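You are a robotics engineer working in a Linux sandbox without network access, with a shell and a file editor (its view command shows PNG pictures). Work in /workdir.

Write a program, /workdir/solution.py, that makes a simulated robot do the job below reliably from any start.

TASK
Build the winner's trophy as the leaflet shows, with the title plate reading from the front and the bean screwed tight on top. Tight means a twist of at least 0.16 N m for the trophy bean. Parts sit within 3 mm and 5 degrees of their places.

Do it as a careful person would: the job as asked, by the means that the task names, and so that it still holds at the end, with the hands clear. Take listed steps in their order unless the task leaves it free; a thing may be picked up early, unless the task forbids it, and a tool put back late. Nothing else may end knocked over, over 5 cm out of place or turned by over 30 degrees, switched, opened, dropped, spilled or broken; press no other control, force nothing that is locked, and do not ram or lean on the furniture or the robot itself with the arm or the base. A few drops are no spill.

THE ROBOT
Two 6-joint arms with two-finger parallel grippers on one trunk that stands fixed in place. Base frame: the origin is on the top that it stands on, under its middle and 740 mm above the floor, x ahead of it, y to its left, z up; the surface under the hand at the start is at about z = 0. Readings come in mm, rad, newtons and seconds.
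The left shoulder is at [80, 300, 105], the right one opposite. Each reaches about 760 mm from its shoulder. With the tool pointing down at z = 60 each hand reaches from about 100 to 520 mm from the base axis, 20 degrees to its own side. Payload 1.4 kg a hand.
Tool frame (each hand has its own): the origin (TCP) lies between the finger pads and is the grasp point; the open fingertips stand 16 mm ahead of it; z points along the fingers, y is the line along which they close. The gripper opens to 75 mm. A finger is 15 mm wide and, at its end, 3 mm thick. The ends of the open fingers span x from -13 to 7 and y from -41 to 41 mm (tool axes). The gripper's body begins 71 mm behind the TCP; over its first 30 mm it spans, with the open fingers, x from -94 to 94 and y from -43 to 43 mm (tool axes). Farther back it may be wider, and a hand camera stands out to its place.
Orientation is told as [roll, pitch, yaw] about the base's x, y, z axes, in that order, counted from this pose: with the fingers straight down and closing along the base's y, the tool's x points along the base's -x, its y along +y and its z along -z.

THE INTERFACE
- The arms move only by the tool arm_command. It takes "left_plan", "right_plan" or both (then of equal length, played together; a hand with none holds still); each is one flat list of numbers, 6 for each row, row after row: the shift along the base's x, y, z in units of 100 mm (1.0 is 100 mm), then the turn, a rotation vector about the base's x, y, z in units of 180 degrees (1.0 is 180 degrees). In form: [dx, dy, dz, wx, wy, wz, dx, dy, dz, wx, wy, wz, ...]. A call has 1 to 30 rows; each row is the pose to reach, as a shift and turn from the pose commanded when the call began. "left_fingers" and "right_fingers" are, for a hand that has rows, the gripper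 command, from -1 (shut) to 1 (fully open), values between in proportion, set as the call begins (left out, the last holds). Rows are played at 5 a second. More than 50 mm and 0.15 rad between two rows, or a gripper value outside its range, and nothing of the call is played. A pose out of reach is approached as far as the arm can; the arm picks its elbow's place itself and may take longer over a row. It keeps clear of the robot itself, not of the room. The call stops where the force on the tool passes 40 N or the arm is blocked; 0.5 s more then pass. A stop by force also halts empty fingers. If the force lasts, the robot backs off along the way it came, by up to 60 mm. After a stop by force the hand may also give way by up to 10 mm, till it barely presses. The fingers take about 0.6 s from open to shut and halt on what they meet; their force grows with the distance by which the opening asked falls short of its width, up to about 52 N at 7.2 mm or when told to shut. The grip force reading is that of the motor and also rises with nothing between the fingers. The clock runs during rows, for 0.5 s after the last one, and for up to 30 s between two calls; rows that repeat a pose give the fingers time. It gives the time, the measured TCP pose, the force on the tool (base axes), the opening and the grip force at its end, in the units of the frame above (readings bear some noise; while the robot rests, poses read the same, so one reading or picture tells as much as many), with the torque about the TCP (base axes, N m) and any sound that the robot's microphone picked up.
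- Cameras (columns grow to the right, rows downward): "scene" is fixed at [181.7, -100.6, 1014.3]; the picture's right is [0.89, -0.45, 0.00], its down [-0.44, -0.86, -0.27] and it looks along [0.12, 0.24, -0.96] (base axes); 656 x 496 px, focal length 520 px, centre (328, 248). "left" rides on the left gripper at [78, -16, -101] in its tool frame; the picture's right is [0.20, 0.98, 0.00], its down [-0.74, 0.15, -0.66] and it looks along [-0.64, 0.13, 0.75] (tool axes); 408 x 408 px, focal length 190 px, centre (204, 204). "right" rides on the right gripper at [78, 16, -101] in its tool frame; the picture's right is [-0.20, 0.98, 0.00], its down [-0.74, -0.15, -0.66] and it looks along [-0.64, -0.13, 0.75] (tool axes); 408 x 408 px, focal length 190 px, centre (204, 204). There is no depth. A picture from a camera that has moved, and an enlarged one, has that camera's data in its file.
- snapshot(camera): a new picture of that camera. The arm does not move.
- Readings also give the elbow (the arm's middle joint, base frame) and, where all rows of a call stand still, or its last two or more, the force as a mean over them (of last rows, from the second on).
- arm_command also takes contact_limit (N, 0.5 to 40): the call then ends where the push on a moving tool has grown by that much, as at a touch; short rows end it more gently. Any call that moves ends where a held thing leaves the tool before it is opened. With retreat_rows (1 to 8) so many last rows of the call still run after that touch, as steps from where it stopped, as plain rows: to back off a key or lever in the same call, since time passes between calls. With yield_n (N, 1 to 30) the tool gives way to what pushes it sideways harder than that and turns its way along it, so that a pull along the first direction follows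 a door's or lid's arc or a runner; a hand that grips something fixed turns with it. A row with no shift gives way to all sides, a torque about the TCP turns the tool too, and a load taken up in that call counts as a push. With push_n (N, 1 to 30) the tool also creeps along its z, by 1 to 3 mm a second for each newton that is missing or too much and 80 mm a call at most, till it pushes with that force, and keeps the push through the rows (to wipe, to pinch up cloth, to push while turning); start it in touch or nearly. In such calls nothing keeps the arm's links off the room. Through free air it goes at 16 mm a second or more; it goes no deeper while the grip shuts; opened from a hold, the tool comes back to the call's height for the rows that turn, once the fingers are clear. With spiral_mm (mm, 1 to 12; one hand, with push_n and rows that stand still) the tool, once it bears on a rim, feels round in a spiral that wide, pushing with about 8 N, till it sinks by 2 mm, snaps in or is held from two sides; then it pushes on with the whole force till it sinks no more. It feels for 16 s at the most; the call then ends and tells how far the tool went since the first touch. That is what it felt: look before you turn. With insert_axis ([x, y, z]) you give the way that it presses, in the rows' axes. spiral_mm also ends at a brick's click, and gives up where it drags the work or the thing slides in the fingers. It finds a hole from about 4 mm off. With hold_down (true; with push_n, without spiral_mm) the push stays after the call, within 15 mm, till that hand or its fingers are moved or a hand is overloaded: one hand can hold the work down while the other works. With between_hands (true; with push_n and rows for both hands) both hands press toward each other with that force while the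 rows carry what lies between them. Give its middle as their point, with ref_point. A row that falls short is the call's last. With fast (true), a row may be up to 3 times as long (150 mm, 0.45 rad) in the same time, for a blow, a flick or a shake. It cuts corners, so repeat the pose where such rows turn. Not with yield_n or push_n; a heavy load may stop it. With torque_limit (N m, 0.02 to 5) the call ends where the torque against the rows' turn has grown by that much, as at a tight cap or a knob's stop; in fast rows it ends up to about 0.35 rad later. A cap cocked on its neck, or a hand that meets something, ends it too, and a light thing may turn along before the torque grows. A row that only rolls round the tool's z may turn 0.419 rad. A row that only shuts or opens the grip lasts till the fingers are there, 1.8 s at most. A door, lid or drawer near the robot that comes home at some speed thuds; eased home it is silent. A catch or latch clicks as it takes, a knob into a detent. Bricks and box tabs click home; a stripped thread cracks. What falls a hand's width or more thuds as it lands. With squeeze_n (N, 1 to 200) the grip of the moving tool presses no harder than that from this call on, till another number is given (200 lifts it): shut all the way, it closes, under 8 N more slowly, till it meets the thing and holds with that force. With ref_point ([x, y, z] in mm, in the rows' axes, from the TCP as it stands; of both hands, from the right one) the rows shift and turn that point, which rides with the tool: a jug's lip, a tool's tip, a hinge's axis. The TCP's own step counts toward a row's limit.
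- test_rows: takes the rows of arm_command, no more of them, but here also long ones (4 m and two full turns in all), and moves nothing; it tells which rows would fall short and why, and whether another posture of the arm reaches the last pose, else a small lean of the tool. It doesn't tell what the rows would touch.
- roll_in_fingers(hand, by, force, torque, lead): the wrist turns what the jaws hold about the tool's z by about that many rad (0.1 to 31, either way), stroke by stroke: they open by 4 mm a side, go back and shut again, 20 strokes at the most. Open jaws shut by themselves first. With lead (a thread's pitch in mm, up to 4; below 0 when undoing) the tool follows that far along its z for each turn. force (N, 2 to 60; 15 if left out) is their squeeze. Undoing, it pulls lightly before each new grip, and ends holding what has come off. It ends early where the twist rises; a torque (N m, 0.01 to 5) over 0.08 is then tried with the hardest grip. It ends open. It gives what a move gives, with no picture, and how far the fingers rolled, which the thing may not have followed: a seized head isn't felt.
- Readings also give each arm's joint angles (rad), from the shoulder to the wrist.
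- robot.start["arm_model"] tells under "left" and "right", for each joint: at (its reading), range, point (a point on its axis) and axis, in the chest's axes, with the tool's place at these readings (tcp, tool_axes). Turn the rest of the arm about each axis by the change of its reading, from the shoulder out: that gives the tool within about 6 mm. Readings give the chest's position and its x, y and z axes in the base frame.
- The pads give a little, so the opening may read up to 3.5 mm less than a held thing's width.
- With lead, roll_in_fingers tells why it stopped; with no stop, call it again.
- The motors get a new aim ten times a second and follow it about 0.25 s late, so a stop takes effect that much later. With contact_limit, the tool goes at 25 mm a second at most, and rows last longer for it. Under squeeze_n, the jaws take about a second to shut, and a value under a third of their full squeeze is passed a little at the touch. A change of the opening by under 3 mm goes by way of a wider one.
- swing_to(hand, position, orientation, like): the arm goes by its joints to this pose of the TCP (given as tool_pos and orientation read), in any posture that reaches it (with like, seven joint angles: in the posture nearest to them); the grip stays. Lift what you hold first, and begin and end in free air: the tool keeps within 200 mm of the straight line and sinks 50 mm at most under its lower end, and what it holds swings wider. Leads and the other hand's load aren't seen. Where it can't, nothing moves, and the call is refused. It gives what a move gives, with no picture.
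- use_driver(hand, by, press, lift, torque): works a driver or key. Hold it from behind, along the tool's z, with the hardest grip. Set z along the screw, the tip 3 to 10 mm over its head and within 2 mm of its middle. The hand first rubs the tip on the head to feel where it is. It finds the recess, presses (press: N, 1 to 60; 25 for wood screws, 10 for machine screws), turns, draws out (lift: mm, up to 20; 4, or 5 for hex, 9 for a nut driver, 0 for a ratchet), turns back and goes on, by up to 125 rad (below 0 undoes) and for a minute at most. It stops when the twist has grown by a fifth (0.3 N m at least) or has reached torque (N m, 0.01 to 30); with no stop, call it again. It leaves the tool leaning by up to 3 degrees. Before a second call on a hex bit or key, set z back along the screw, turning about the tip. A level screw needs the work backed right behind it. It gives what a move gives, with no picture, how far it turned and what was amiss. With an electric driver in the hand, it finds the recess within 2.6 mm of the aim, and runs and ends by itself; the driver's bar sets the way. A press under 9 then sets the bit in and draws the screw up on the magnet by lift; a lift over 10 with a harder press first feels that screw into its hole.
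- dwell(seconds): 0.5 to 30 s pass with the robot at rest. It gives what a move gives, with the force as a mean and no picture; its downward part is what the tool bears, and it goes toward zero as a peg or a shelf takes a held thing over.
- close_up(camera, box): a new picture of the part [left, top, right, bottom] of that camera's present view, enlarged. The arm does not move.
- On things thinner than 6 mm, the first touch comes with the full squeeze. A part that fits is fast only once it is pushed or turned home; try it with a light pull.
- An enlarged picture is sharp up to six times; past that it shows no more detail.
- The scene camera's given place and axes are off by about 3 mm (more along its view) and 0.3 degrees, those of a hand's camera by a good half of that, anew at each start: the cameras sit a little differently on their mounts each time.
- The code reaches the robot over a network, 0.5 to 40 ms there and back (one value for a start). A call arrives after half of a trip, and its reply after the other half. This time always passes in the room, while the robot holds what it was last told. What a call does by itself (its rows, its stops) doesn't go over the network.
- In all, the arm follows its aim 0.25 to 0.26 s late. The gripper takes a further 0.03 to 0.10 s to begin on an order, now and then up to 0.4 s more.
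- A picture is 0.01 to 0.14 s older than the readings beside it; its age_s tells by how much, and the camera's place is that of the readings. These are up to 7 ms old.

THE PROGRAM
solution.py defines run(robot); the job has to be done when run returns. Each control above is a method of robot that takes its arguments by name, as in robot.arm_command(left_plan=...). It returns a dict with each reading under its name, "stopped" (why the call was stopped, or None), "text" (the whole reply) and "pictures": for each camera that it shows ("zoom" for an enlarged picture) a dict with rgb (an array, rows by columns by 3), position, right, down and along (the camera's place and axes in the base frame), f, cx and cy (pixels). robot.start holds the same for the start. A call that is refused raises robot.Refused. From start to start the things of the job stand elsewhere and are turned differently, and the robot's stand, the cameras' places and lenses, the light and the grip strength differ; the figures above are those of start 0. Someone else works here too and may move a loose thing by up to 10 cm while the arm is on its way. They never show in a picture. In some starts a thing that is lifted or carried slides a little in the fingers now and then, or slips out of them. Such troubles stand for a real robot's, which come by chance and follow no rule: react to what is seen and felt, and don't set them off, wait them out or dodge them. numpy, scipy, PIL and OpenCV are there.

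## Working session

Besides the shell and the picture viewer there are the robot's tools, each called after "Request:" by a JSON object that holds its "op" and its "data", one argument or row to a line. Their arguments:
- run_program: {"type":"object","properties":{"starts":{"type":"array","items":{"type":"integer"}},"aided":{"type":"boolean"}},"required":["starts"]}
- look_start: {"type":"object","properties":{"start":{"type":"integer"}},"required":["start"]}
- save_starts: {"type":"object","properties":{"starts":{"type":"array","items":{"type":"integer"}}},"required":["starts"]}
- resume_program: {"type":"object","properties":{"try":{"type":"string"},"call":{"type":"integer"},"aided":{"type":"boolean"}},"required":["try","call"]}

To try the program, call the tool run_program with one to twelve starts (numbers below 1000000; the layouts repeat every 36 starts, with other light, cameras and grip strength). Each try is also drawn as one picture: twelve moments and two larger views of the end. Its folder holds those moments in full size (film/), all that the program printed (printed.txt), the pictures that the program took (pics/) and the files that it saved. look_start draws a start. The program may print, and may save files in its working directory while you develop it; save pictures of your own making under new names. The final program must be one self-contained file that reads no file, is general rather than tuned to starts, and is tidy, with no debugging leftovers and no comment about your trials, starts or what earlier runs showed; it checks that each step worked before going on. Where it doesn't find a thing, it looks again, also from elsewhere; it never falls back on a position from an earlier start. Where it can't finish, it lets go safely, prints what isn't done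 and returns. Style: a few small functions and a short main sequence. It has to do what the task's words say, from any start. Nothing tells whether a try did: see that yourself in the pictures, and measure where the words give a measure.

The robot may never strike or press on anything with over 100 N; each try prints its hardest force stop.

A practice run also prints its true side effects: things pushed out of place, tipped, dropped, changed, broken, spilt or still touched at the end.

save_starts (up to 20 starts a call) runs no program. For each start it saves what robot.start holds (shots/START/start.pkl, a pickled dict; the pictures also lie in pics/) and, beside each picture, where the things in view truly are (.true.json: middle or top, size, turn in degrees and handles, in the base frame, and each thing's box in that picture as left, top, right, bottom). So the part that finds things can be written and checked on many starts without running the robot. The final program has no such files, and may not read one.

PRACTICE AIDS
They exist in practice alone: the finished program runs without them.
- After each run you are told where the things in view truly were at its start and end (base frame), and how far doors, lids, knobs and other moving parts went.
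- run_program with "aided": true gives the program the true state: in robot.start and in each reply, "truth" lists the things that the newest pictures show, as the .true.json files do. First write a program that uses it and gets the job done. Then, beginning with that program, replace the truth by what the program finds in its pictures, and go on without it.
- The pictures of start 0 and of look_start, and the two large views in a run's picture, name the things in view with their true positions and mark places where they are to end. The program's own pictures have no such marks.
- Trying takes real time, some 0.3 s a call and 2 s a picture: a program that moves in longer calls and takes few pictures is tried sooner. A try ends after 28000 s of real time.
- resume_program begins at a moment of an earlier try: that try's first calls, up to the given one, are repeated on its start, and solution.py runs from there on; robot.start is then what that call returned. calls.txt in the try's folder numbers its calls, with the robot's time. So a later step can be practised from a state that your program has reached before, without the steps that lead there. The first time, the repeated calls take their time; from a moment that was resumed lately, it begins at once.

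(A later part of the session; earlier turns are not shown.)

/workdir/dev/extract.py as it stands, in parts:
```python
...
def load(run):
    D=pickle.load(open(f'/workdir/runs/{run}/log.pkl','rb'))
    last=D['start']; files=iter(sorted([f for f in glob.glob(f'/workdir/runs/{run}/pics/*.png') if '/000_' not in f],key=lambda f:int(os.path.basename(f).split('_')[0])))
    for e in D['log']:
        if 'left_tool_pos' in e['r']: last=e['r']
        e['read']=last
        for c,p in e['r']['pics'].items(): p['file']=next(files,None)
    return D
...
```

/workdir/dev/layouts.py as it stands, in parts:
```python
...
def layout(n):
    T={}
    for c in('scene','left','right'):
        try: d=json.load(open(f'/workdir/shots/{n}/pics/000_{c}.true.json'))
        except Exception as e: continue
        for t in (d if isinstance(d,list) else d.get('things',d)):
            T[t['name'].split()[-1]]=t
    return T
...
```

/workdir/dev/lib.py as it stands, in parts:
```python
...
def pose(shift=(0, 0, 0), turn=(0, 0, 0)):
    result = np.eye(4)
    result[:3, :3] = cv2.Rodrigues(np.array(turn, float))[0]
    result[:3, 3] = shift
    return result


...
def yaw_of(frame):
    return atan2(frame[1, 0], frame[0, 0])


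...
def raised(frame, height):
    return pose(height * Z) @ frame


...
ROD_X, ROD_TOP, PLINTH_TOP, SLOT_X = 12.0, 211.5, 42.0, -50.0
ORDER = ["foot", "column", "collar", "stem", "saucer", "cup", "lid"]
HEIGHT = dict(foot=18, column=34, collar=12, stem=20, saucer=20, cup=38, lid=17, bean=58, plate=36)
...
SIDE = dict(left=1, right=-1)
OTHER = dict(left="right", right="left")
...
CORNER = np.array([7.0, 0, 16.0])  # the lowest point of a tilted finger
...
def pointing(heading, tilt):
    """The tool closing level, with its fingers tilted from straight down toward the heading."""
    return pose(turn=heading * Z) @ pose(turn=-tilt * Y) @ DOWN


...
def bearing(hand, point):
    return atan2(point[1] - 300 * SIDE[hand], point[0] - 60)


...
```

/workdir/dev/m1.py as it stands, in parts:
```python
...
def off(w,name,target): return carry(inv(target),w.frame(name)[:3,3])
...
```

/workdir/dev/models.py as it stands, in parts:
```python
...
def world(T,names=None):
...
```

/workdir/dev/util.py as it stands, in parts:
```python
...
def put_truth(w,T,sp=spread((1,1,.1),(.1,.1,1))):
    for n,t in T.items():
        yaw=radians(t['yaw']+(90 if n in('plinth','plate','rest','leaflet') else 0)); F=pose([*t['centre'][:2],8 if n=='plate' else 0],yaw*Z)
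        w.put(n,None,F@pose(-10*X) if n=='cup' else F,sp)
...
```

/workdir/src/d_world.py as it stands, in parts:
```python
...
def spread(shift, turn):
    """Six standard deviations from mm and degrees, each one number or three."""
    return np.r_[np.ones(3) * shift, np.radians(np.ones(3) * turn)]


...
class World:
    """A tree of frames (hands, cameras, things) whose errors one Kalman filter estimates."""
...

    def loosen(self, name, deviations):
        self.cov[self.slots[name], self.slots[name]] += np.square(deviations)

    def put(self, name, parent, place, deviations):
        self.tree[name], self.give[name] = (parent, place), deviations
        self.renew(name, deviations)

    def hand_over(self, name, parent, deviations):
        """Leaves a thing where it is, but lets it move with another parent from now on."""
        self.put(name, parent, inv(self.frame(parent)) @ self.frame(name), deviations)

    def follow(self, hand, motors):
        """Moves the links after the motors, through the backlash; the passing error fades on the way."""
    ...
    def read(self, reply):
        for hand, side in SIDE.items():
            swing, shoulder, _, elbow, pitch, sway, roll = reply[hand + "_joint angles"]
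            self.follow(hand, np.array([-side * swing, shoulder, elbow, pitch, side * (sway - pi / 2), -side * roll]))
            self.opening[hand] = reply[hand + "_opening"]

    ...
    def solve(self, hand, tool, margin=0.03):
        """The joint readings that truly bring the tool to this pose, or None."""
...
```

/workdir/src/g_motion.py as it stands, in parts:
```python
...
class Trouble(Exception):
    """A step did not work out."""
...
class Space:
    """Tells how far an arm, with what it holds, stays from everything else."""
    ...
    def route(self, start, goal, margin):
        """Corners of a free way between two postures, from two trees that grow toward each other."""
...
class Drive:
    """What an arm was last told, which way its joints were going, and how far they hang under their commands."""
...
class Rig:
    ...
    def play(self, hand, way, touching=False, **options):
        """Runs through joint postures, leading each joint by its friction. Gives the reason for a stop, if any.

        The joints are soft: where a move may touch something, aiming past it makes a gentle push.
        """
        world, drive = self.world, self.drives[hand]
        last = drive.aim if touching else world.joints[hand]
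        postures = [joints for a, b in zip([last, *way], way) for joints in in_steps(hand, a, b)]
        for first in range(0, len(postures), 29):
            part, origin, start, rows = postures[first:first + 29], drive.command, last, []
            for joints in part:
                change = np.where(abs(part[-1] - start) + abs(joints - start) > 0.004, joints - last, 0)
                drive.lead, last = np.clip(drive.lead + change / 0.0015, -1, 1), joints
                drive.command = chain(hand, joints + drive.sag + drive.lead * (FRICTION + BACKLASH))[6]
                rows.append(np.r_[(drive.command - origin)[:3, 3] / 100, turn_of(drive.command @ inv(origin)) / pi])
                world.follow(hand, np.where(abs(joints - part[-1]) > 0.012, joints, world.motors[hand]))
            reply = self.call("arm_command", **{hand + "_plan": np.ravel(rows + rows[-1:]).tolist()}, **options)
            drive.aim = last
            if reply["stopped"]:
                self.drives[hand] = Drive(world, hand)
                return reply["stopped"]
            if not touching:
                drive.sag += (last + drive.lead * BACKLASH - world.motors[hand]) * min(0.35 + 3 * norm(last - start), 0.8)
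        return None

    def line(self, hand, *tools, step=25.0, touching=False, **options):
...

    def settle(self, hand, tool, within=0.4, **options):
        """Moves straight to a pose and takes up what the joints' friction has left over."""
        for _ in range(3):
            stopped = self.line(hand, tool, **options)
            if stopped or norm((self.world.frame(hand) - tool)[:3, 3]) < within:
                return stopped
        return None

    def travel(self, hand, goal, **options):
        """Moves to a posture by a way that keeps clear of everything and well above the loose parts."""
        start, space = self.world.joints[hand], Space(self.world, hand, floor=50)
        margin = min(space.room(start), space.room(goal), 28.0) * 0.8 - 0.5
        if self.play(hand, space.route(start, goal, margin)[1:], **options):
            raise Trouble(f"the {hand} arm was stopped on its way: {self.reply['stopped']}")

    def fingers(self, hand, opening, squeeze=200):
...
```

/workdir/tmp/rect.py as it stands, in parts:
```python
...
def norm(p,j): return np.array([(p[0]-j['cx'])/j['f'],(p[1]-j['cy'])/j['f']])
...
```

```bash
cd /workdir && cat src/h_views.py src/i_plans.py dev/hooks.py dev/m1.py dev/build.sh
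```

```text
# ---------------------------------------------------------------- choosing where to look from

def bearing(hand, point):
    return atan2(point[1] - 300 * SIDE[hand], point[0] - 60)


def lookouts(world, hand, point, distances, tilts, swings=(0, 20, -20, 40, -40, 65, -65, 90, -90)):
    """Free postures from which the hand's camera has a clear sight of the point, best first."""
    space, mount = Space(world, hand, floor=50), world.tree[hand + " camera"][1][:3, 3]
    screens = world.bodies(n for n in ("leaflet", "stand", OTHER[hand]) if n in world.slots)
    for swing, distance, tilt in itertools.product(swings, distances, tilts):
        axes = pointing(bearing(hand, point) + radians(swing), radians(tilt))
        tool = pose(point - carry(axes, mount + distance * np.array([-0.26, 0.1 * SIDE[hand], 0.96]))) @ axes
        joints = world.solve(hand, tool, 0.06)
        if joints is not None and space.room(joints) > 28 and not hidden(carry(tool, mount), point[None], screens, 10)[0]:
            yield joints


def rise(rig, hand):
    """From wherever the hand starts, straight up and then back to a high posture."""
    tool = rig.world.frame(hand)
    heading = bearing(hand, tool[:3, 3])
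    back = -30 * np.array([np.cos(heading), np.sin(heading), 0]) * (norm(tool[:2, 3] - (60, 300 * SIDE[hand])) > 300)
    rig.line(hand, pose((*(tool[:3, 3] + back)[:2], 270)) @ pointing(heading, radians(45)))




def calibrate(rig, hand):
    """Finds how the camera sits on its mount, from the open fingertips."""
    rig.world.put("fingertips", hand, pose(), spread(0.05, 0.05))
    share = rig.measure(hand, "fingertips", (0, 0, 10), 46)
    del rig.world.tree["fingertips"]
    return share
# ---------------------------------------------------------------- planning grips

# The width between the fingers, and how high the fingertips stay above the part's base.
GRIPS = dict(foot=(56, 1.8), column=(34, 6), collar=(42, 1.8), stem=(26, 2.5), saucer=(28, 13.5), cup=(57, 22),
             lid=(24, 9), bean=(32, 22), plate=(3, 22))
SEAT = dict(zip(ORDER + ["bean"], PLINTH_TOP + np.cumsum([0] + [HEIGHT[name] for name in ORDER])))
STEEP = radians(57)  # from this tilt on, the rod passes the palm
SWINGS = np.radians([0, 15, -15, 30, -30, 45, -45, 60, -60, 75, -75, 90, -90, 105, -105, 120, -120])


def rest_posture(hand):
    return np.array([0.3 * SIDE[hand], -0.3, 1.4, 1.0, 0, 0])


def opening_for(name):
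    return min(GRIPS[name][0] + 22, 75)


def grip_on(name, heading, tilt):
    """The tool in the part's frame."""
    return pose(GRIPS[name][1] * Z, heading * Z) @ pose(-2.5 * X) @ pointing(0, tilt) @ pose(-CORNER)


def heading_of(tool):
    return atan2(-tool[0, 1], tool[1, 1])


def tilt_of(tool):
    return atan2(-tool[2, 0], -tool[2, 2])


def on_rod(world, height, yaw=0.0):
    return world.frame("plinth") @ pose((ROD_X, 0, height), yaw * Z)


def least_room(space, tools):
    """The least clearance over these tool poses; below zero if one is out of reach."""
    postures = [space.world.solve(space.hand, tool, 0.05) for tool in tools]
    if any(joints is None for joints in postures):
        return -99.0
    return min(space.room(joints, 20.0) for joints in postures)


def watch_posture(world, hand):
    """Where a hand waits and watches the rod's tip from its own side."""
    tip = on_rod(world, ROD_TOP)[:3, 3]
    return next(lookouts(world, hand, tip, (260, 230, 300), (60, 45, 75, 30)), rest_posture(hand))


def leaned(name, grip, tilt):
    """The grip after the hand has pivoted about its pads to another tilt."""
    pads = pose((GRIPS[name][1] + min(HEIGHT[name] / 2, 5)) * Z, heading_of(grip) * Z)
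    return pads @ pose(turn=(tilt_of(grip) - tilt) * Y) @ inv(pads) @ grip


def way_down(world, hand, name, grip, yaw):
    """Heights and grips that take a part down the rod, as far as the hand has room."""
    space = Space(world, hand, GRIPS[name][0] + 10, ignore=ORDER[:ORDER.index(name) + 1] if name in ORDER else ORDER + [name],
                  load={}, floor=-5)
    way, height = [], ROD_TOP + 15
    while True:
        if height < ROD_TOP - 45 and SEAT[name] + GRIPS[name][1] < ROD_TOP - 80 and tilt_of(grip) < STEEP - 0.01:
            turned = leaned(name, grip, STEEP)
            if least_room(space, [on_rod(world, way[-1][0], yaw) @ turned]) > 8:
                grip = turned
                way.append((way[-1][0], grip))
        if least_room(space, [on_rod(world, max(height, PLINTH_TOP + 7), yaw) @ grip]) < 7:
            return way
        way.append((height, grip))
        if height == SEAT[name]:
            return way
        height = max(height - 14, SEAT[name])


def best_way_down(world, hand, name, grip):
    """The part's turn on the rod with which the hand gets lowest, and that way."""
    rod, best = on_rod(world, 0), (None, [])
    for swing in SWINGS[:9]:
        yaw = bearing(hand, rod[:3, 3]) + swing - heading_of(rod @ grip)
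        way = way_down(world, hand, name, grip, yaw)
        if way and way[-1][0] <= max(ROD_TOP - 35, SEAT[name]) and (not best[1] or way[-1][0] < best[1][-1][0] - 5):
            best = yaw, way
            if way[-1][0] == SEAT[name]:
                break
    return best


def grips_at(world, hand, name, tilt):
    """Grips with which the hand can take the part from where it stands, the roomiest first."""
    frame = world.frame(name)
    space = Space(world, hand, opening_for(name), ignore=[name, OTHER[hand]] + ["rest"] * (name == "plate"), load={})
    headings = bearing(hand, frame[:3, 3]) + SWINGS - yaw_of(frame)
    if name in ("plate", "bean"):
        headings = [pi / 2, -pi / 2] if name == "plate" else [0, pi]
    if name == "cup":
        headings = [heading for heading in headings if abs(np.sin(heading)) < 0.75]
    grips = [grip_on(name, heading, tilt) for heading in headings]
    rooms = [least_room(space, [raised(frame @ grip, height) for height in (0, 70)]) for grip in grips]
    return [(rooms[i], grips[i]) for i in np.argsort(np.negative(rooms), kind="stable") if rooms[i] > 3]
# ======== development hooks
import pickle, time, traceback
np.set_printoptions(precision=2,suppress=True,linewidth=170)
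LOG=[]; NOTES=open('notes.txt','w'); SHOTS=[]; TRUTH={}; NCALL=[0]
def note(*a): print('[%d]'%NCALL[0],*a,file=NOTES,flush=True)
_call=Rig.call
def call(self,control,**k):
    r=_call(self,control,**k); NCALL[0]+=1
    for t in r.get('truth') or []: TRUTH[t['name'].split()[-1]]=t
    e={a:b for a,b in r.items() if a not in('pictures','text')}; e['pics']={c:{a:b for a,b in p.items() if a!='rgb'} for c,p in (r.get('pictures') or {}).items()}
    LOG.append(dict(n=NCALL[0],control=control,args=k,r=e,tree={n:(v[0],self.world.frame(n)) for n,v in self.world.tree.items()} if e['pics'] else None,hands={h:self.world.frame(h) for h in SIDE}))
    if r.get('stopped'): note('STOPPED',r['stopped'])
    for a in r:
        if 'reach' in a or 'sound' in a or 'heard' in a or 'clear' in a: note('!!',a,r[a])
    return r
Rig.call=call
_fit=fit
def fit(view,name,needed=0.6):
    w=view.world; mid=lambda: carry(w.frame(name),(0,0,HEIGHT.get(name,20)/2)); rel=lambda: carry(inv(w.frame(view.camera)),mid())
    a=rel(); s=_fit(view,name,needed); b=rel()
    if s is not None:
        ray=a/norm(a); d=b-a; LOG[-1].setdefault('fits',[]).append((name,s,s>=needed))
        note('   fit',view.camera[:-7],name,'share %.2f side %.1f depth %.1f (d %.0f f %.0f)'%(s,norm(d-ray*(d@ray)),d@ray,norm(a),view.focal))
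        if not hasattr(view,'im'): view.im=view.rgb.copy(); SHOTS.append((NCALL[0],view.im))
        sp,_=outline(view,name,9)
        for p in view.project(carry(w.frame(name),sp))[0]: cv2.circle(view.im,(int(p[0]*16-8),int(p[1]*16-8)),16,(0,255,0) if s>=needed else (255,0,0),-1,cv2.LINE_AA,4)
    return s
def put_truth(w,T,sp=spread((4,4,.1),(.1,.1,3))):
    for n,t in T.items():
        yaw=radians(t['yaw']+(90 if n in('plinth','plate','rest','leaflet') else 0)); F=pose([*t['centre'][:2],8 if n=='plate' else 0],yaw*Z)
        w.put(n,None,F@pose(-10*X) if n=='cup' else F,sp)
    if 'rest' in T: w.put('plate','rest',pose(8*Z),spread((.3,.7,.2),(.1,1,.2)))
def finish(robot):
    st={a:b for a,b in robot.start.items() if a!='pictures'}; st['pictures']=robot.start['pictures']
    pickle.dump(dict(start=st,log=LOG,shots=[(n,cv2.imencode('.jpg',im[...,::-1],[1,88])[1]) for n,im in SHOTS]),open('log.pkl','wb'))
def guarded(body):
    def run(robot):
        for t in robot.start.get('truth') or []: TRUTH[t['name'].split()[-1]]=t
        try: body(robot)
        except Exception: traceback.print_exc(limit=-4)
        finally: finish(robot)
    return run
def force(rig,h): return np.array(rig.reply.get(h+'_mean force',rig.reply[h+'_contact_force']))
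def off(w,name,target): return carry(inv(target),w.frame(name)[:3,3])
def look_rod(rig,hand,name,z=ROD_TOP,radius=32):
    for cam in (hand,OTHER[hand]):
        rig.measure(cam,'plinth',(ROD_X,0,z),radius,also=[name],needed=.5)
def pick(rig,hand,name,grip):
    w=rig.world
    rig.travel(hand,w.solve(hand,raised(w.frame(name)@grip,70)),squeeze_n=200,**{hand+'_fingers':opening_for(name)/37.5-1})
    look=lambda: rig.measure(hand,'rest',also=[name]) if name=='plate' else rig.measure(hand,name)
    w.loosen('rest' if name=='plate' else name,spread((1,1,0),(0,0,.5)))
    if not (look() or 0)>.6:
        rig.view(hand); rig.view('scene'); t=TRUTH[name]; note('again',t); put_truth(w,{name:t})
        raise Trouble('moved')
    if name in ORDER and name!='cup':
        pass
    note('descend',rig.line(hand,raised(w.frame(name)@grip,12),step=15),force(rig,hand))
    look()
    note('settle',rig.line(hand,w.frame(name)@grip,step=3,touching=True),force(rig,hand),'miss',(w.frame(hand)-w.frame(name)@grip)[:3,3])
    look(); note('miss',(w.frame(hand)-w.frame(name)@grip)[:3,3])
    note('closed',name,rig.fingers(hand,0,20),rig.reply[hand+'_grip_force'],force(rig,hand))
    held=inv(w.frame(hand))@w.frame(name); mid=carry(held,(0,0,GRIPS[name][1]+5)); held[1,3]-=mid[1]
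    w.put(name,hand,held,spread(1.2,1.5))
    rig.line(hand,raised(w.frame(hand),70),touching=True); note('lifted',w.opening[hand],force(rig,hand))
    rig.measure(hand,name); note('in hand',w.state[w.slots[name]]*[1,1,1,57,57,57])
def thread(rig,hand,name,yaw,way):
    w=rig.world; grip=lambda: inv(w.frame(name))@w.frame(hand)
    rig.travel(hand,w.solve(hand,on_rod(w,ROD_TOP+15,yaw)@grip()))
    w.loosen('plinth',spread((.4,.4,0),(0,0,.2)))
    look_rod(rig,hand,name); note('first miss',off(w,name,on_rod(w,ROD_TOP+15)))
    for k in range(4):
        rig.settle(hand,on_rod(w,ROD_TOP+4,yaw)@grip(),.3); note('thinks',off(w,name,on_rod(w,ROD_TOP+4)))
        look_rod(rig,hand,name); m=off(w,name,on_rod(w,ROD_TOP+4)); note('miss',m,'sd',np.sqrt(np.diag(w.doubt(name,'plinth',w.frame(name)[:3,3]))),'inhand',w.state[w.slots[name]]*[1,1,1,57,57,57],force(rig,hand))
        if norm(m[:2])<.6: break
    s=rig.line(hand,on_rod(w,ROD_TOP-20,yaw)@grip(),step=4,contact_limit=8); note('entered',s,off(w,name,on_rod(w,ROD_TOP)),force(rig,hand))
    look_rod(rig,hand,name,ROD_TOP-10); note('on rod',off(w,name,on_rod(w,ROD_TOP)))
    if s: raise Trouble('missed')
    for (h0,g0),(h1,g1) in zip(way,way[1:]):
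        if h0==h1:
            note('lower',rig.line(hand,on_rod(w,h0,yaw)@grip(),contact_limit=15),force(rig,hand))
            note('light',rig.fingers(hand,0,6))
            g=grip(); t0=tilt_of(g); note('pivot',rig.line(hand,*[on_rod(w,h0,yaw)@leaned(name,g,t) for t in np.linspace(t0,STEEP,6)[1:]]),force(rig,hand),w.opening[hand])
            w.put(name,hand,inv(leaned(name,g,STEEP)),spread(1,2))
            rig.measure(hand,name); rig.measure(OTHER[hand],name); note('pivoted',w.state[w.slots[name]]*[1,1,1,57,57,57]); w.put(name,hand,inv(w.frame(hand))@on_rod(w,off(w,name,on_rod(w,0))[2],yaw),spread(1,2))
    note('lower',rig.line(hand,on_rod(w,way[-1][0]+1,yaw)@grip(),contact_limit=15),force(rig,hand),off(w,name,on_rod(w,SEAT[name])))
    rig.measure(hand,name); note('seen',off(w,name,on_rod(w,SEAT[name])))
    rig.fingers(hand,GRIPS[name][0]+12)
    w.put(name,'plinth',pose((ROD_X,0,SEAT[name]),yaw*Z),spread((.4,.4,1),(.3,.3,3)))
    t=w.frame(hand); rig.line(hand,t@pose(-55*Z)); rig.travel(hand,WATCH[hand])
    rig.measure(hand,name,also=['plinth']); note('seated',w.state[w.slots[name]]*[1,1,1,57,57,57],TRUTH[name],TRUTH['plinth'])
def slot(w,z): return w.frame('plinth')@pose((SLOT_X,0,z))
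def plate(rig):
    w=rig.world; hand='left'; name='plate'
    g=next(g for r,g in grips_at(w,hand,name,radians(10)) if w.solve(hand,slot(w,75)@g) is not None)
    pick(rig,hand,name,g); grip=lambda: inv(w.frame(name))@w.frame(hand)
    rig.travel(hand,w.solve(hand,slot(w,75)@grip()))
    for k,z in enumerate((75,56,56,56,56)):
        if k: rig.settle(hand,slot(w,z)@grip(),.3)
        for cam in (hand,OTHER[hand],'scene'): rig.measure(cam,'plinth',(SLOT_X,0,60),58,also=[name],needed=.5)
        m=off(w,name,slot(w,z)); a=turn_of(inv(slot(w,z))@w.frame(name))*57; note('miss',m,a,'sd',np.sqrt(np.diag(w.doubt(name,'plinth',w.frame(name)[:3,3]))),'inhand',w.state[w.slots[name]]*[1,1,1,57,57,57])
        if k and norm(m[:2])<.6 and abs(a[2])<.6: break
    note('insert',rig.line(hand,slot(w,41)@grip(),step=3,contact_limit=8),off(w,name,slot(w,42)),force(rig,hand))
    for cam in (hand,OTHER[hand]): rig.measure(cam,'plinth',(SLOT_X,0,60),58,also=[name],needed=.5)
    note('in slot',off(w,name,slot(w,42)))
    rig.fingers(hand,14); w.put(name,'plinth',pose((SLOT_X,0,43)),spread((.3,.7,1.5),(1,2,.3)))
    rig.line(hand,raised(w.frame(hand),50)@pose(-10*Z)); rig.travel(hand,WATCH[hand])
    rig.measure(hand,name,also=['plinth']); note('seated',w.state[w.slots[name]]*[1,1,1,57,57,57],TRUTH[name])
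WATCH={}
def begin(robot):
    rig=Rig(robot); w=rig.world
    for h in SIDE: note('cal',calibrate(rig,h),w.state[w.slots[h+' camera']])
    for h in SIDE: rise(rig,h)
    rig.view('scene'); [rig.view(h) for h in SIDE]
    put_truth(w,TRUTH); rig.measure('scene','plinth')
    for h in SIDE:
        w.put('x',None,pose(),spread(1,1)); del w.tree['x']
        rig.travel(h,next(lookouts(w,h,w.frame('plinth')[:3,3]+60*Z,(330,300,360),(30,45,20))))
        rig.measure(h,'plinth',(0,0,80),150,also=ORDER+['bean'])
        WATCH[h]=watch_posture(w,h); rig.travel(h,WATCH[h]); rig.measure(h,'plinth',(ROD_X,0,ROD_TOP-15),40,needed=.5)
    return rig
def stack(rig,names):
    w=rig.world
    for name in names:
        for attempt in range(3):
            plans=[]
            for hand in SIDE:
                for tilt in (35,28,42,22):
                    G=grips_at(w,hand,name,radians(tilt))
                    if G:
                        yaw,way=best_way_down(w,hand,name,G[0][1])
                        if way: plans.append((way[-1][0]-G[0][0]+norm(w.frame(name)[:2,3]-(60,300*SIDE[hand]))/100,hand,G[0][1],yaw,way)); break
            _,hand,grip,yaw,way=min(plans,key=lambda p:p[0]); note('=====',name,hand,'tilt',tilt_of(grip)*57.3,'ends',way[-1][0]-SEAT[name])
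            try: pick(rig,hand,name,grip)
            except Trouble as e:
                if str(e)!='moved': raise
                continue
            thread(rig,hand,name,yaw,way); break
        pickle.dump((w,rig.lead,WATCH,NCALL[0]),open('state_%s.pkl'%name,'wb'))
def body(robot):
    rig=begin(robot); note('===== plate'); plate(rig); stack(rig,ORDER)
run=guarded(body)
#!/bin/bash
# usage: build.sh [extra dev files]; writes lib.py (sources only) and solution.py
cd /workdir; cat src/[a-z]_*.py > dev/lib.py; cat dev/lib.py "$@" > solution.py
```

View /workdir/start0/pics/000_scene.png

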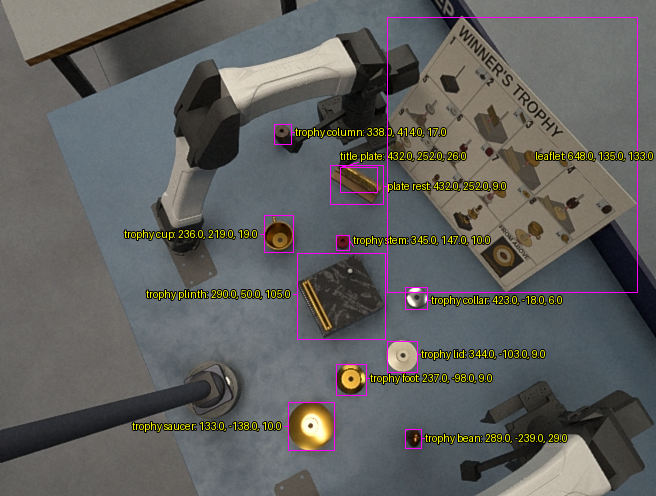

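```bash
cd /workdir && cat dev/e8.py dev/shots.py dev/fake.py dev/plan0.py dev/util.py; ls runs; ls runs/019*; cat shots/0/pics/000_scene.true.json | head -c 2500
```

```text
def body(robot):
    rig=begin(robot); w=rig.world; rng=np.random.default_rng(0); name='foot' if TRUTH['plinth']['centre'][1]>0 else 'column'; hand='right' if name=='foot' else 'left'
    grip=grips_at(w,hand,name,radians(35))[0][1]; yaw,way=best_way_down(w,hand,name,grip); pick(rig,hand,name,grip)
    grip=lambda: inv(w.frame(name))@w.frame(hand); at=lambda z,d=(0,0,0): pose(d)@on_rod(w,ROD_TOP+z,yaw)@grip()
    rig.travel(hand,w.solve(hand,at(20))); look_rod(rig,hand,name); o=lambda: off(w,name,on_rod(w,ROD_TOP))
    for k,r in enumerate([0,0,0,1,1,2,2,2,3,3,3,4,4,4]):
        a=rng.uniform(0,7); d=r*np.array([np.cos(a),np.sin(a),0])
        rig.line(hand,at(18,d),touching=True); rig.line(hand,at(4,d),step=2.5); note('TRY',r,d,'hover',o()-d)
        if k<3 or k%3==0: look_rod(rig,hand,name); note('TRY seen',o()-d)
        rig.line(hand,at(-4,d),step=1.5,touching=True); note('TRY -4',o(),force(rig,hand))
        rig.line(hand,at(-18,d),step=2.5,touching=True); note('TRY -18',o(),force(rig,hand))
        if o()[2]>-6:
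            look_rod(rig,hand,name); note('TRY stuck seen',o(),w.state[w.slots[name]]*[1,1,1,57,57,57],TRUTH[name]['centre'],TRUTH['plinth']['centre'])
            if k%2:
                ts=np.linspace(0,4*pi,24); rig.line(hand,*[at(-18,d+min(t,6,(4*pi-t)*2)*np.array([np.cos(t),np.sin(t),0])) for t in ts],touching=True); note('TRY wiggle',o(),force(rig,hand))
            else:
                r=rig.call('arm_command',**{hand+'_plan':[0]*12},push_n=6,spiral_mm=5,insert_axis=[0,0,-1]); note('TRY spiral',o(),force(rig,hand),r['time'],r['text'][:400].replace('\n',' | ')); rig.drives[hand]=Drive(w,hand)
        if o()[2]<-6: rig.line(hand,at(-12),at(3),step=6,touching=True)
    note('TRY',TRUTH[name],TRUTH['plinth'])
run=guarded(body)
import sys,pickle,cv2,numpy as np; sys.path.insert(0,'/workdir/dev')
from mont import mont
D=pickle.load(open(f'/workdir/runs/{sys.argv[1]}/log.pkl','rb')); lo,hi=int(sys.argv[2]),int(sys.argv[3]); cols=int(sys.argv[4]) if len(sys.argv)>4 else 4; sz=1440//cols
only=[int(a) for a in sys.argv[5:]]
ims=[]
for n,j in D['shots']:
    if lo<=n<=hi and (not only or n in only):
        im=cv2.imdecode(j,1)[...,::-1].copy(); im=cv2.resize(im,(sz,sz*im.shape[0]//im.shape[1]),interpolation=cv2.INTER_AREA); cv2.putText(im,str(n),(4,18),0,.6,(255,255,0),2); ims.append(im)
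print(len(ims)); mont(ims[:cols*cols],cols,'/workdir/tmp/a.png',gamma=.7)
"""replays a recorded run through solution.py: python dev/fake.py RUN  -> runs/fake/{notes.txt,log.pkl}"""
import sys,os; sys.path.insert(0,'/workdir/dev')
from extract import load,pic
class Fake:
    class Refused(Exception): pass
    def __init__(s,run):
        s.D=load(run); s.start=s.D['start']; s.log=s.D['log']; s.i=0; s.last=s.start
    def __getattr__(s,control):
        def f(**k):
            if s.i>=len(s.log): raise SystemExit('end of record')
            e=s.log[s.i]
            if control in('snapshot','close_up'):
                while not e['r']['pics']:
                    s.i+=1; s.last=e['r']; RIG[0].world.read(e['r']); RIG[0].reply=e['r']
                    if s.i>=len(s.log): raise SystemExit('end of record')
                    e=s.log[s.i]
                if e['args']['camera']!=k['camera']: raise SystemExit('diverged at %d'%e['n'])
                s.i+=1; p=pic(e); G['NCALL'][0]=e['n']-1; return dict(e['r'],pictures={'zoom':p,k['camera']:p})
            if e['r']['pics']: return dict(s.last,stopped=None)
            s.i+=1; s.last=e['r']; G['NCALL'][0]=e['n']-1; return dict(e['r'])
        return f
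os.makedirs('/workdir/runs/fake',exist_ok=True); r=Fake(sys.argv[1]); os.chdir('/workdir/runs/fake'); G={}; RIG=[None]
exec(compile(open('/workdir/solution.py').read(),'solution.py','exec'),G)
_i=G['Rig'].__init__
def init(s,robot): _i(s,robot); RIG[0]=s
G['Rig'].__init__=init
def line(s,hand,*t,**k):
    try: return _l(s,hand,*t,**k)
    except G['Trouble']: return s.play(hand,[s.world.joints[hand]])
_l=G['Rig'].line; G['Rig'].line=line
G['run'](r)
import sys,time; sys.path.insert(0,'dev')
from util import *
np.set_printoptions(precision=2,suppress=True,linewidth=170)
for n in range(int(sys.argv[1]),36,2):
    s=pickle.load(open(f'shots/{n}/start.pkl','rb')); w=World(s); put_truth(w,layout(n)); t0=time.time()
    for h in SIDE: w.joints[h]=rest_posture(h)
    W={h:watch_posture(w,h) for h in SIDE}; out=[]
    if 'plate' in w.tree: w.put('plate','plinth',pose((SLOT_X,0,43)),spread(1,1))
    for name in ORDER+['bean']:
        if name not in w.tree: continue
        res=[]
        for h in SIDE:
            w.joints[OTHER[h]]=W[OTHER[h]]; best=''
            for tilt in (35,28,42,22):
                G=grips_at(w,h,name,radians(tilt))
                if not G: continue
                yaw,way=best_way_down(w,h,name,G[0][1])
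                if not way: best=best or 'pickonly'; continue
                best='%d/r%.0f/f%.0f'%(tilt,G[0][0],way[-1][0]-SEAT[name]); break
            if best: res.append(h[0].upper()+best)
        out.append(name[:4]+':'+','.join(res)); w.put(name,'plinth',pose((ROD_X,0,SEAT[name]),-pi/2*Z),spread(1,1))
    print(n,[bool(norm(W[h]-rest_posture(h))) for h in SIDE],' '.join(out).replace('/r20','').replace('/f0',''),'%.0fs'%(time.time()-t0),flush=True)
import sys,pickle; sys.path.insert(0,'dev')
from lib import *
from mont import mont
from layouts import layout
def put_truth(w,T,sp=spread((1,1,.1),(.1,.1,1))):
    for n,t in T.items():
        yaw=radians(t['yaw']+(90 if n in('plinth','plate','rest','leaflet') else 0)); F=pose([*t['centre'][:2],8 if n=='plate' else 0],yaw*Z)
        w.put(n,None,F@pose(-10*X) if n=='cup' else F,sp)
def wire(im,pic,C,bodies,col=(0,255,0)):
    for s,f in bodies:
        P=carry(inv(C)@f,s.points)
        if P[:,2].min()<5: continue
        u=P[:,:2]/P[:,2:]*pic['f']+[pic['cx'],pic['cy']]
        cv2.polylines(im,[(cv2.convexHull(u.astype(np.float32))*16-8).astype(np.int32)],True,col,1,cv2.LINE_AA,4)
if __name__=='__main__':
  ims=[]
  for n in (0,18,9,26):
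    s=pickle.load(open(f'shots/{n}/start.pkl','rb')); w=World(s); put_truth(w,layout(n)); pic=s['pictures']['scene']; im=pic['rgb'].copy()
    wire(im,pic,w.frame('scene camera'),w.bodies(w.things()+['left','right'])); ims.append(im)
    print(w.joints['left'],s['left_joint angles'],w.frame('left')[:3,3],s['left_tool_pos'])
  mont(ims,2,'tmp/a.png')
002_start1
003_start0
005_start35
006_start24
006_start43
006_start7
007_start3
007_start35
007_start9
008_start18
008_start27
008_start35
008_start4
009_start24
009_start43
009_start7
010_start3
011_start3
012_start0
012_start19
012_start28
013_start14
013_start19
014_start14
014_start19
015_start4
016_start4
017_start4
017_start9
018_start28
018_start4
019_start28
019_start4
fake
runs/019_start28:
calls.txt
film
film.png
log.pkl
notes.txt
pics
printed.txt
solution.py

runs/019_start4:
calls.txt
film
film.png
log.pkl
notes.txt
pics
printed.txt
solution.py
{"time_s": 0.0, "things": [{"name": "title plate", "centre": [432.0, 252.0, 26.0], "size": [90.0, 3.0, 36.0], "yaw": -61.0, "tilt": 0, "foot_top_z": [8.0, 44.0], "box": [340, 167, 377, 192]}, {"name": "trophy foot", "centre": [237.0, -98.0, 9.0], "size": [56.0, 56.0, 18.0], "yaw": -177.0, "tilt": 0, "foot_top_z": [0.0, 18.0], "box": [336, 364, 366, 395]}, {"name": "trophy column", "centre": [338.0, 414.0, 17.0], "size": [34.0, 32.0, 34.0], "yaw": 112.0, "tilt": 0, "foot_top_z": [0.0, 34.0], "box": [274, 124, 291, 144]}, {"name": "trophy collar", "centre": [423.0, -18.0, 6.0], "size": [42.0, 42.0, 12.0], "yaw": 132.0, "tilt": 0, "foot_top_z": [0.0, 12.0], "box": [405, 287, 427, 309]}, {"name": "trophy stem", "centre": [345.0, 147.0, 10.0], "size": [26.0, 25.0, 20.0], "yaw": -50.0, "tilt": 0, "foot_top_z": [0.0, 20.0], "box": [336, 235, 349, 250]}, {"name": "trophy saucer", "centre":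 [133.0, -138.0, 10.0], "size": [84.0, 84.0, 20.0], "yaw": -102.0, "tilt": 0, "foot_top_z": [0.0, 20.0], "box": [288, 402, 334, 450]}, {"name": "trophy cup", "centre": [236.0, 219.0, 19.0], "size": [78.0, 58.0, 38.0], "yaw": 79.0, "tilt": 0, "foot_top_z": [0.0, 38.0], "box": [264, 215, 293, 252]}, {"name": "trophy lid", "centre": [344.0, -103.0, 9.0], "size": [58.0, 58.0, 17.0], "yaw": 103.0, "tilt": 0, "foot_top_z": [0.0, 17.0], "box": [387, 341, 417, 372]}, {"name": "trophy bean", "centre": [289.0, -239.0, 29.0], "size": [31.0, 23.0, 58.0], "yaw": -129.0, "tilt": 0, "foot_top_z": [0.0, 58.0], "box": [405, 429, 421, 448]}, {"name": "plate rest", "centre": [432.0, 252.0, 9.0], "size": [104.0, 44.0, 17.0], "yaw": -61.0, "tilt": 0, "foot_top_z": [0.0, 17.0], "box": [330, 165, 383, 204]}, {"name": "trophy plinth", "centre": [290.0, 50.0, 105.0], "size": [116.0, 130.0, 211.0], "yaw": -90.0, "tilt": 0, "foot_top_z": [0.0, 211.0], "box": [297, 253, 385, 339]}, {"name": "leaflet", "centre": [648.0, 135.0, 133.0], "size": [420.0, 193.0, 265.0], "yaw": -81.0, "tilt": 0, "foot_top_z": [0.0, 265.0], "box": [387, 17, 637, 292]}]}
```

```bash
cd /workdir && python - <<'EOF'
import re
p='src/d_world.py'; s=open(p).read()
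s=s.replace('''    def loosen(self, name, deviations):
        self.cov[self.slots[name], self.slots[name]] += np.square(deviations)
''','''    def loosen(self, name, deviations):
        """Adds doubt: one deviation for each error, or a matrix whose columns are ways to be off."""
        ways = np.diag(deviations) if deviations.ndim == 1 else deviations
        self.cov[np.ix_(self.slots[name], self.slots[name])] += ways @ ways.T
''')
s=s.replace('''    def hand_over(self, name, parent, deviations):
        """Leaves a thing where it is, but lets it move with another parent from now on."""
        self.put(name, parent, inv(self.frame(parent)) @ self.frame(name), deviations)

''','')
open(p,'w').write(s)

p='src/g_motion.py'; s=open(p).read()
s=s.replace('''        """Runs through joint postures, leading each joint by its friction. Gives the reason for a stop, if any.

        The joints are soft: where a move may touch something, aiming past it makes a gentle push.
        """''','''        """Runs through joint postures, leading each joint by its friction. Tells whether a torque limit ended it.

        The joints are soft: where a move may touch something, aiming past it makes a gentle push.
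        """''')
s=s.replace('''                self.drives[hand] = Drive(world, hand)
                return reply["stopped"]
''','''                self.drives[hand] = Drive(world, hand)
                if "torque_limit" in options and "torque" in reply["stopped"]:
                    return True
                raise Trouble(f"the {hand} arm was stopped: {reply['stopped']}")
''')
s=s.replace('''min(0.35 + 3 * norm(last - start), 0.8)
        return None
''','''min(0.35 + 3 * norm(last - start), 0.8)
        return False
''')
a=s.index('    def settle('); b=s.index('    def travel(')
s=s[:a]+s[b:]
s=s.replace('''        start, space = self.world.joints[hand], Space(self.world, hand, floor=50)
''','''        if goal is None:
            raise Trouble(f"the {hand} arm cannot reach its goal")
        start, space = self.world.joints[hand], Space(self.world, hand, floor=50)
        if np.abs(goal - start).max() < 0.02 and not options:
            return
''')
s=s.replace('''        if self.play(hand, space.route(start, goal, margin)[1:], **options):
            raise Trouble(f"the {hand} arm was stopped on its way: {self.reply['stopped']}")
''','''        self.play(hand, space.route(start, goal, margin)[1:], **options)
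''')
open(p,'w').write(s)
EOF
cat > src/i_plans.py <<'EOF'
# ---------------------------------------------------------------- planning grips

# The width between the fingers, and how high the fingertips stay above the part's base.
GRIPS = dict(foot=(56, 1.8), column=(34, 6), collar=(42, 1.8), stem=(26, 2.5), saucer=(28, 13.5), cup=(57, 22),
             lid=(24, 9), bean=(23, 22), plate=(3, 22))
SEAT = dict(zip(ORDER + ["bean"], PLINTH_TOP + np.cumsum([0] + [HEIGHT[name] for name in ORDER])), plate=PLINTH_TOP)
MOUTH = dict(dict.fromkeys(SEAT, ROD_TOP), plate=51.0)  # where a part begins to go on or in
FINAL_YAW = dict(plate=0.0, cup=-pi / 2)
STEEP = radians(57)  # from this tilt on, the rod passes the palm
SWINGS = np.radians([0, 15, -15, 30, -30, 45, -45, 60, -60, 75, -75, 90, -90, 105, -105, 120, -120, 135, -135])


def rest_posture(hand):
    return np.array([0.3 * SIDE[hand], -0.3, 1.4, 1.0, 0, 0])


def opening_for(name):
    return min(GRIPS[name][0] + (30 if name == "bean" else 22), 75)


def grip_on(name, heading, tilt):
    """The tool in the part's frame."""
    return pose(GRIPS[name][1] * Z, heading * Z) @ pose(-2.5 * X) @ pointing(0, tilt) @ pose(-CORNER)


def heading_of(tool):
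    return atan2(-tool[0, 1], tool[1, 1])


def tilt_of(tool):
    return atan2(-tool[2, 0], -tool[2, 2])


def over(world, name, height, yaw=0.0):
    """A part's frame at some height on the upright line through its place."""
    return world.frame("plinth") @ pose((SLOT_X if name == "plate" else ROD_X, 0, height), yaw * Z)


def least_room(space, tools):
    """The least clearance over these tool poses; below zero if one is out of reach."""
    postures = [space.world.solve(space.hand, tool, 0.05) for tool in tools]
    if any(joints is None for joints in postures):
        return -99.0
    return min(space.room(joints, 20.0) for joints in postures)


def working_space(world, hand, name):
    """The room for a hand at the trophy, where its fingers may come close to the parts below."""
    below = [part for part in ORDER if SEAT[part] < SEAT[name]]
    return Space(world, hand, GRIPS[name][0] + 12, ignore=[name, OTHER[hand], *below], load={}, floor=-5)


def leaned(name, grip, tilt):
    """The grip after the hand has pivoted about its pads to another tilt."""
    pads = pose((GRIPS[name][1] + 5) * Z, heading_of(grip) * Z)
    return pads @ pose(turn=(tilt_of(grip) - tilt) * Y) @ inv(pads) @ grip


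def way_down(world, hand, name, grip, yaw):
    """Heights and grips that take a part down to its place, as far as the hand has room."""
    space, way, height = working_space(world, hand, name), [], MOUTH[name] + 18
    while True:
        if height < MOUTH[name] - 45 and SEAT[name] + GRIPS[name][1] < ROD_TOP - 80 and tilt_of(grip) < STEEP - 0.01:
            turned = leaned(name, grip, STEEP)
            if least_room(space, [over(world, name, way[-1][0], yaw) @ turned]) > 8:
                grip = turned
                way.append((way[-1][0], grip))
        if least_room(space, [over(world, name, max(height, PLINTH_TOP + 7), yaw) @ grip]) < 7:
            return way
        way.append((height, grip))
        if height == SEAT[name]:
            return way
        height = max(height - 14, SEAT[name])


def best_way_down(world, hand, name, grip):
    """The cost, the part's turn and the way with which the hand gets it closest to its place."""
    line, best = over(world, name, 0), (np.inf, None, [])
    yaws = [] if name == "plate" else list(bearing(hand, line[:3, 3]) + SWINGS[:11] - heading_of(line @ grip))
    for yaw in ([FINAL_YAW[name]] if name in FINAL_YAW else []) + yaws:
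        way = way_down(world, hand, name, grip, yaw)
        if way and way[-1][0] <= max(MOUTH[name] - 35, SEAT[name]):
            cost = way[-1][0] - SEAT[name] + 25 * (yaw != FINAL_YAW.get(name, yaw))
            if cost < best[0] - 5:
                best = cost, yaw, way
            if way[-1][0] == SEAT[name]:
                break
    return best


def headings_on(name, base):
    """Headings of the hand, in the part's frame, at which the fingers find a good hold."""
    if name in ("plate", "bean"):
        return [pi / 2, -pi / 2] if name == "plate" else [0, pi, 0.5, -0.5, pi + 0.5, pi - 0.5, pi / 2, -pi / 2]
    return [heading for heading in base + SWINGS if name != "cup" or abs(np.sin(heading)) < 0.75]


def grips_at(world, hand, name, tilt):
    """Rooms and grips with which the hand can take the part from where it stands, the roomiest first."""
    frame = world.frame(name)
    space = Space(world, hand, opening_for(name), ignore=[name, OTHER[hand]] + ["rest"] * (name == "plate"), load={})
    grips = [grip_on(name, heading, tilt) for heading in headings_on(name, bearing(hand, frame[:3, 3]) - yaw_of(frame))]
    rooms = [least_room(space, [raised(frame @ grip, height) for height in (0, 70)]) for grip in grips]
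    return [(rooms[i], grips[i]) for i in np.argsort(np.negative(rooms), kind="stable") if rooms[i] > 3]


def best_plan(world, name):
    """The hand, grip, turn and way for a part. The way is empty if that hand can take it but not put it in place."""
    plans = []
    tilts = (10, 20, 30, 0) if name == "plate" else (35, 28, 42, 22, 15)
    for hand, (rank, tilt) in itertools.product(SIDE, enumerate(tilts)):
        price = 3 * rank + abs(norm(world.frame(name)[:2, 3] - (60, 300 * SIDE[hand])) - 300) / 100
        if plans and min(plan[0] for plan in plans) < price:
            continue
        for room, grip in grips_at(world, hand, name, radians(tilt))[:None if name in FINAL_YAW else 1]:
            cost, yaw, way = best_way_down(world, hand, name, grip)
            plans.append((price + 20 - room + 20 / room - 1 + min(cost, 200), hand, grip, yaw, way))
    if not plans:
        raise Trouble(f"no hand can take the {name}")
    return min(plans, key=lambda plan: plan[0])[1:]
EOF
cat > dev/plan0.py <<'EOF'
import sys,time; sys.path.insert(0,'dev')
from util import *
np.set_printoptions(precision=2,suppress=True,linewidth=170)
for n in range(int(sys.argv[1]),36,2):
    s=pickle.load(open(f'shots/{n}/start.pkl','rb')); w=World(s); put_truth(w,layout(n)); t0=time.time()
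    for h in SIDE: w.joints[h]=rest_posture(h)
    out=[]
    for name in ['plate']+ORDER+['bean']:
        if name not in w.tree: continue
        try:
            h,g,yaw,way=best_plan(w,name)
            room=least_room(Space(w,h,opening_for(name),ignore=[name,OTHER[h]]+['rest']*(name=='plate'),load={}),[w.frame(name)@g])
            out.append('%s:%s%d/r%.0f%s'%(name[:4],h[0].upper(),round(tilt_of(g)*57.3),room,'/f%.0f'%(way[-1][0]-SEAT[name])+('/TURN' if yaw!=FINAL_YAW.get(name,yaw) else '') if way else '/RELAY'))
        except Trouble: out.append(name[:4]+':NONE')
        w.put(name,'plinth',inv(w.frame('plinth'))@over(w,name,SEAT[name],FINAL_YAW.get(name,0)),spread(1,1))
    print(n,' '.join(out).replace('/r20','').replace('/f0',''),'%.0fs'%(time.time()-t0),flush=True)
EOF
dev/build.sh; export OMP_NUM_THREADS=1; (python dev/plan0.py 0 > tmp/p0.txt & python dev/plan0.py 1 > tmp/p1.txt; wait); cat tmp/p0.txt tmp/p1.txt | sort -n
```

```text
0 plat:L10 foot:L35 colu:L35 coll:R35 stem:L35 sauc:R35 cup:L35/TURN lid:R35 bean:R35 4s
1 plat:R10 colu:R35 coll:R35 stem:R35 sauc:R35 cup:R35 lid:R35 bean:R35 3s
2 plat:L10 foot:L35 colu:L35 coll:L35 stem:L35 sauc:L35 cup:L35/TURN lid:R35 bean:R35 3s
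3 plat:R10 foot:R35 colu:R35 coll:R35 stem:L42 sauc:R28 cup:R35/TURN lid:R35 bean:R35 4s
4 plat:L10 foot:R42 colu:L35 coll:R35 stem:L35 sauc:R35 cup:L35 lid:R35 bean:R35 4s
5 plat:L10 foot:R35 colu:R35 coll:L35 stem:L35 sauc:R35 cup:L35 lid:R35 bean:R35 2s
6 plat:L10 foot:L35/f20 colu:L35 coll:L35 stem:L35 sauc:L35 cup:L35/TURN lid:L35 bean:L35 4s
7 plat:L10 foot:L35 colu:R35 coll:R35 stem:L35 sauc:R35 cup:L35 lid:R35 bean:R35 2s
8 plat:L10 foot:R35 colu:L35 coll:L35/r12 stem:L35 sauc:R35 cup:L42 lid:R35 3s
9 plat:L10 foot:L35 colu:L35 coll:R35 stem:L35 sauc:L35 cup:L35 lid:R35 bean:R35 2s
10 plat:L10 foot:R35 colu:L35 coll:L35 stem:L35 sauc:R35 cup:L35 lid:R28 bean:R35 3s
11 plat:R10 foot:R42/f20 colu:R35/f30 coll:R35 stem:R35 sauc:R35 cup:R35 lid:R35 bean:R35 5s
12 plat:L10 foot:R35 colu:L35 coll:R35 stem:L35 sauc:L35 cup:L35 lid:R35 bean:R42 3s
13 plat:L10 foot:L35 colu:L35 coll:L35 stem:L35 sauc:R35 cup:L35 lid:R35 bean:R35 2s
14 plat:L10 foot:R42 colu:R35 coll:L35 stem:L35 sauc:R35 cup:L35 lid:NONE bean:R35 5s
15 plat:L10 foot:R35 colu:R35 coll:R35 stem:L35 sauc:R35 cup:L35 lid:R35 bean:R35 4s
16 plat:L10 foot:R42 colu:L35 coll:R35 stem:L35 sauc:R35 cup:R35 lid:R35 bean:R35 6s
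17 plat:L10 foot:R35 colu:L35 coll:R35 stem:L35 sauc:R35 cup:L35 lid:L35 bean:R35 2s
18 plat:L10 foot:R35 colu:L35 coll:L35 stem:L35 sauc:R35 cup:L35 lid:R35 bean:R35 2s
19 plat:L10 foot:R35 colu:L35 coll:R35 stem:L35 sauc:L35 cup:R35/TURN lid:R35 bean:R35 3s
20 plat:L20 foot:R35 colu:R35 coll:R35 stem:R35 sauc:R35 cup:R35/TURN lid:R35 bean:R35 3s
21 plat:L10 foot:R35 colu:R35 coll:R35 stem:L35 sauc:L35 cup:R35 lid:R35 bean:R35 3s
22 plat:L10 foot:NONE colu:L35 coll:L35 sauc:L35 cup:L35 lid:L35 bean:R35/RELAY 2s
23 plat:L10 foot:R42/f20 colu:L35 coll:R35 stem:L35 sauc:R35 cup:L35 lid:R35 bean:R35 3s
24 plat:L10 foot:R35 colu:L35 coll:L35 stem:L35 sauc:R35 cup:L35 lid:R35 bean:R35 2s
25 plat:L10 foot:L35 colu:L35 coll:R35 stem:L35 sauc:R35 cup:L35/TURN lid:R35 bean:R35 3s
26 plat:R10 foot:R35 colu:R35 coll:R35 stem:R35 sauc:R35 cup:R35/TURN lid:R35 bean:R28 4s
27 plat:L10 foot:R35 colu:R35 coll:R35 stem:L35 sauc:R35 cup:L35/TURN lid:R35 bean:R35 5s
28 plat:L10 foot:R35 colu:L35 coll:R35 stem:L35 sauc:R35 cup:L35 lid:R35 bean:R35 2s
29 plat:L0 foot:L35 colu:L35 coll:L35 stem:L35 sauc:L35 cup:L35 lid:L35 bean:R35/RELAY 2s
30 plat:L10 foot:L35/f20 colu:L35 coll:L35/r12 stem:L35 sauc:L28 cup:L35/TURN lid:L35 bean:L35 6s
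31 plat:L10 foot:L35 colu:L35 coll:R35 stem:L28 sauc:L42 cup:L35 lid:R35 bean:R35 3s
32 plat:L10 foot:R35 colu:L35 coll:L35 stem:L35 sauc:R35 cup:L35 lid:R35 bean:R35 2s
33 plat:L10 foot:R35/r5 colu:R35 coll:L35 stem:L35 sauc:R35 cup:L35/TURN lid:R35 bean:R35 4s
34 plat:L10 foot:R35 colu:L35 coll:L35 stem:L35 sauc:R35 cup:L35 lid:R35 bean:R35 2s
35 plat:L10 foot:R35/r8 colu:L35 coll:R35 stem:L35 sauc:R35 cup:L35 lid:R35 bean:R35 4s
```

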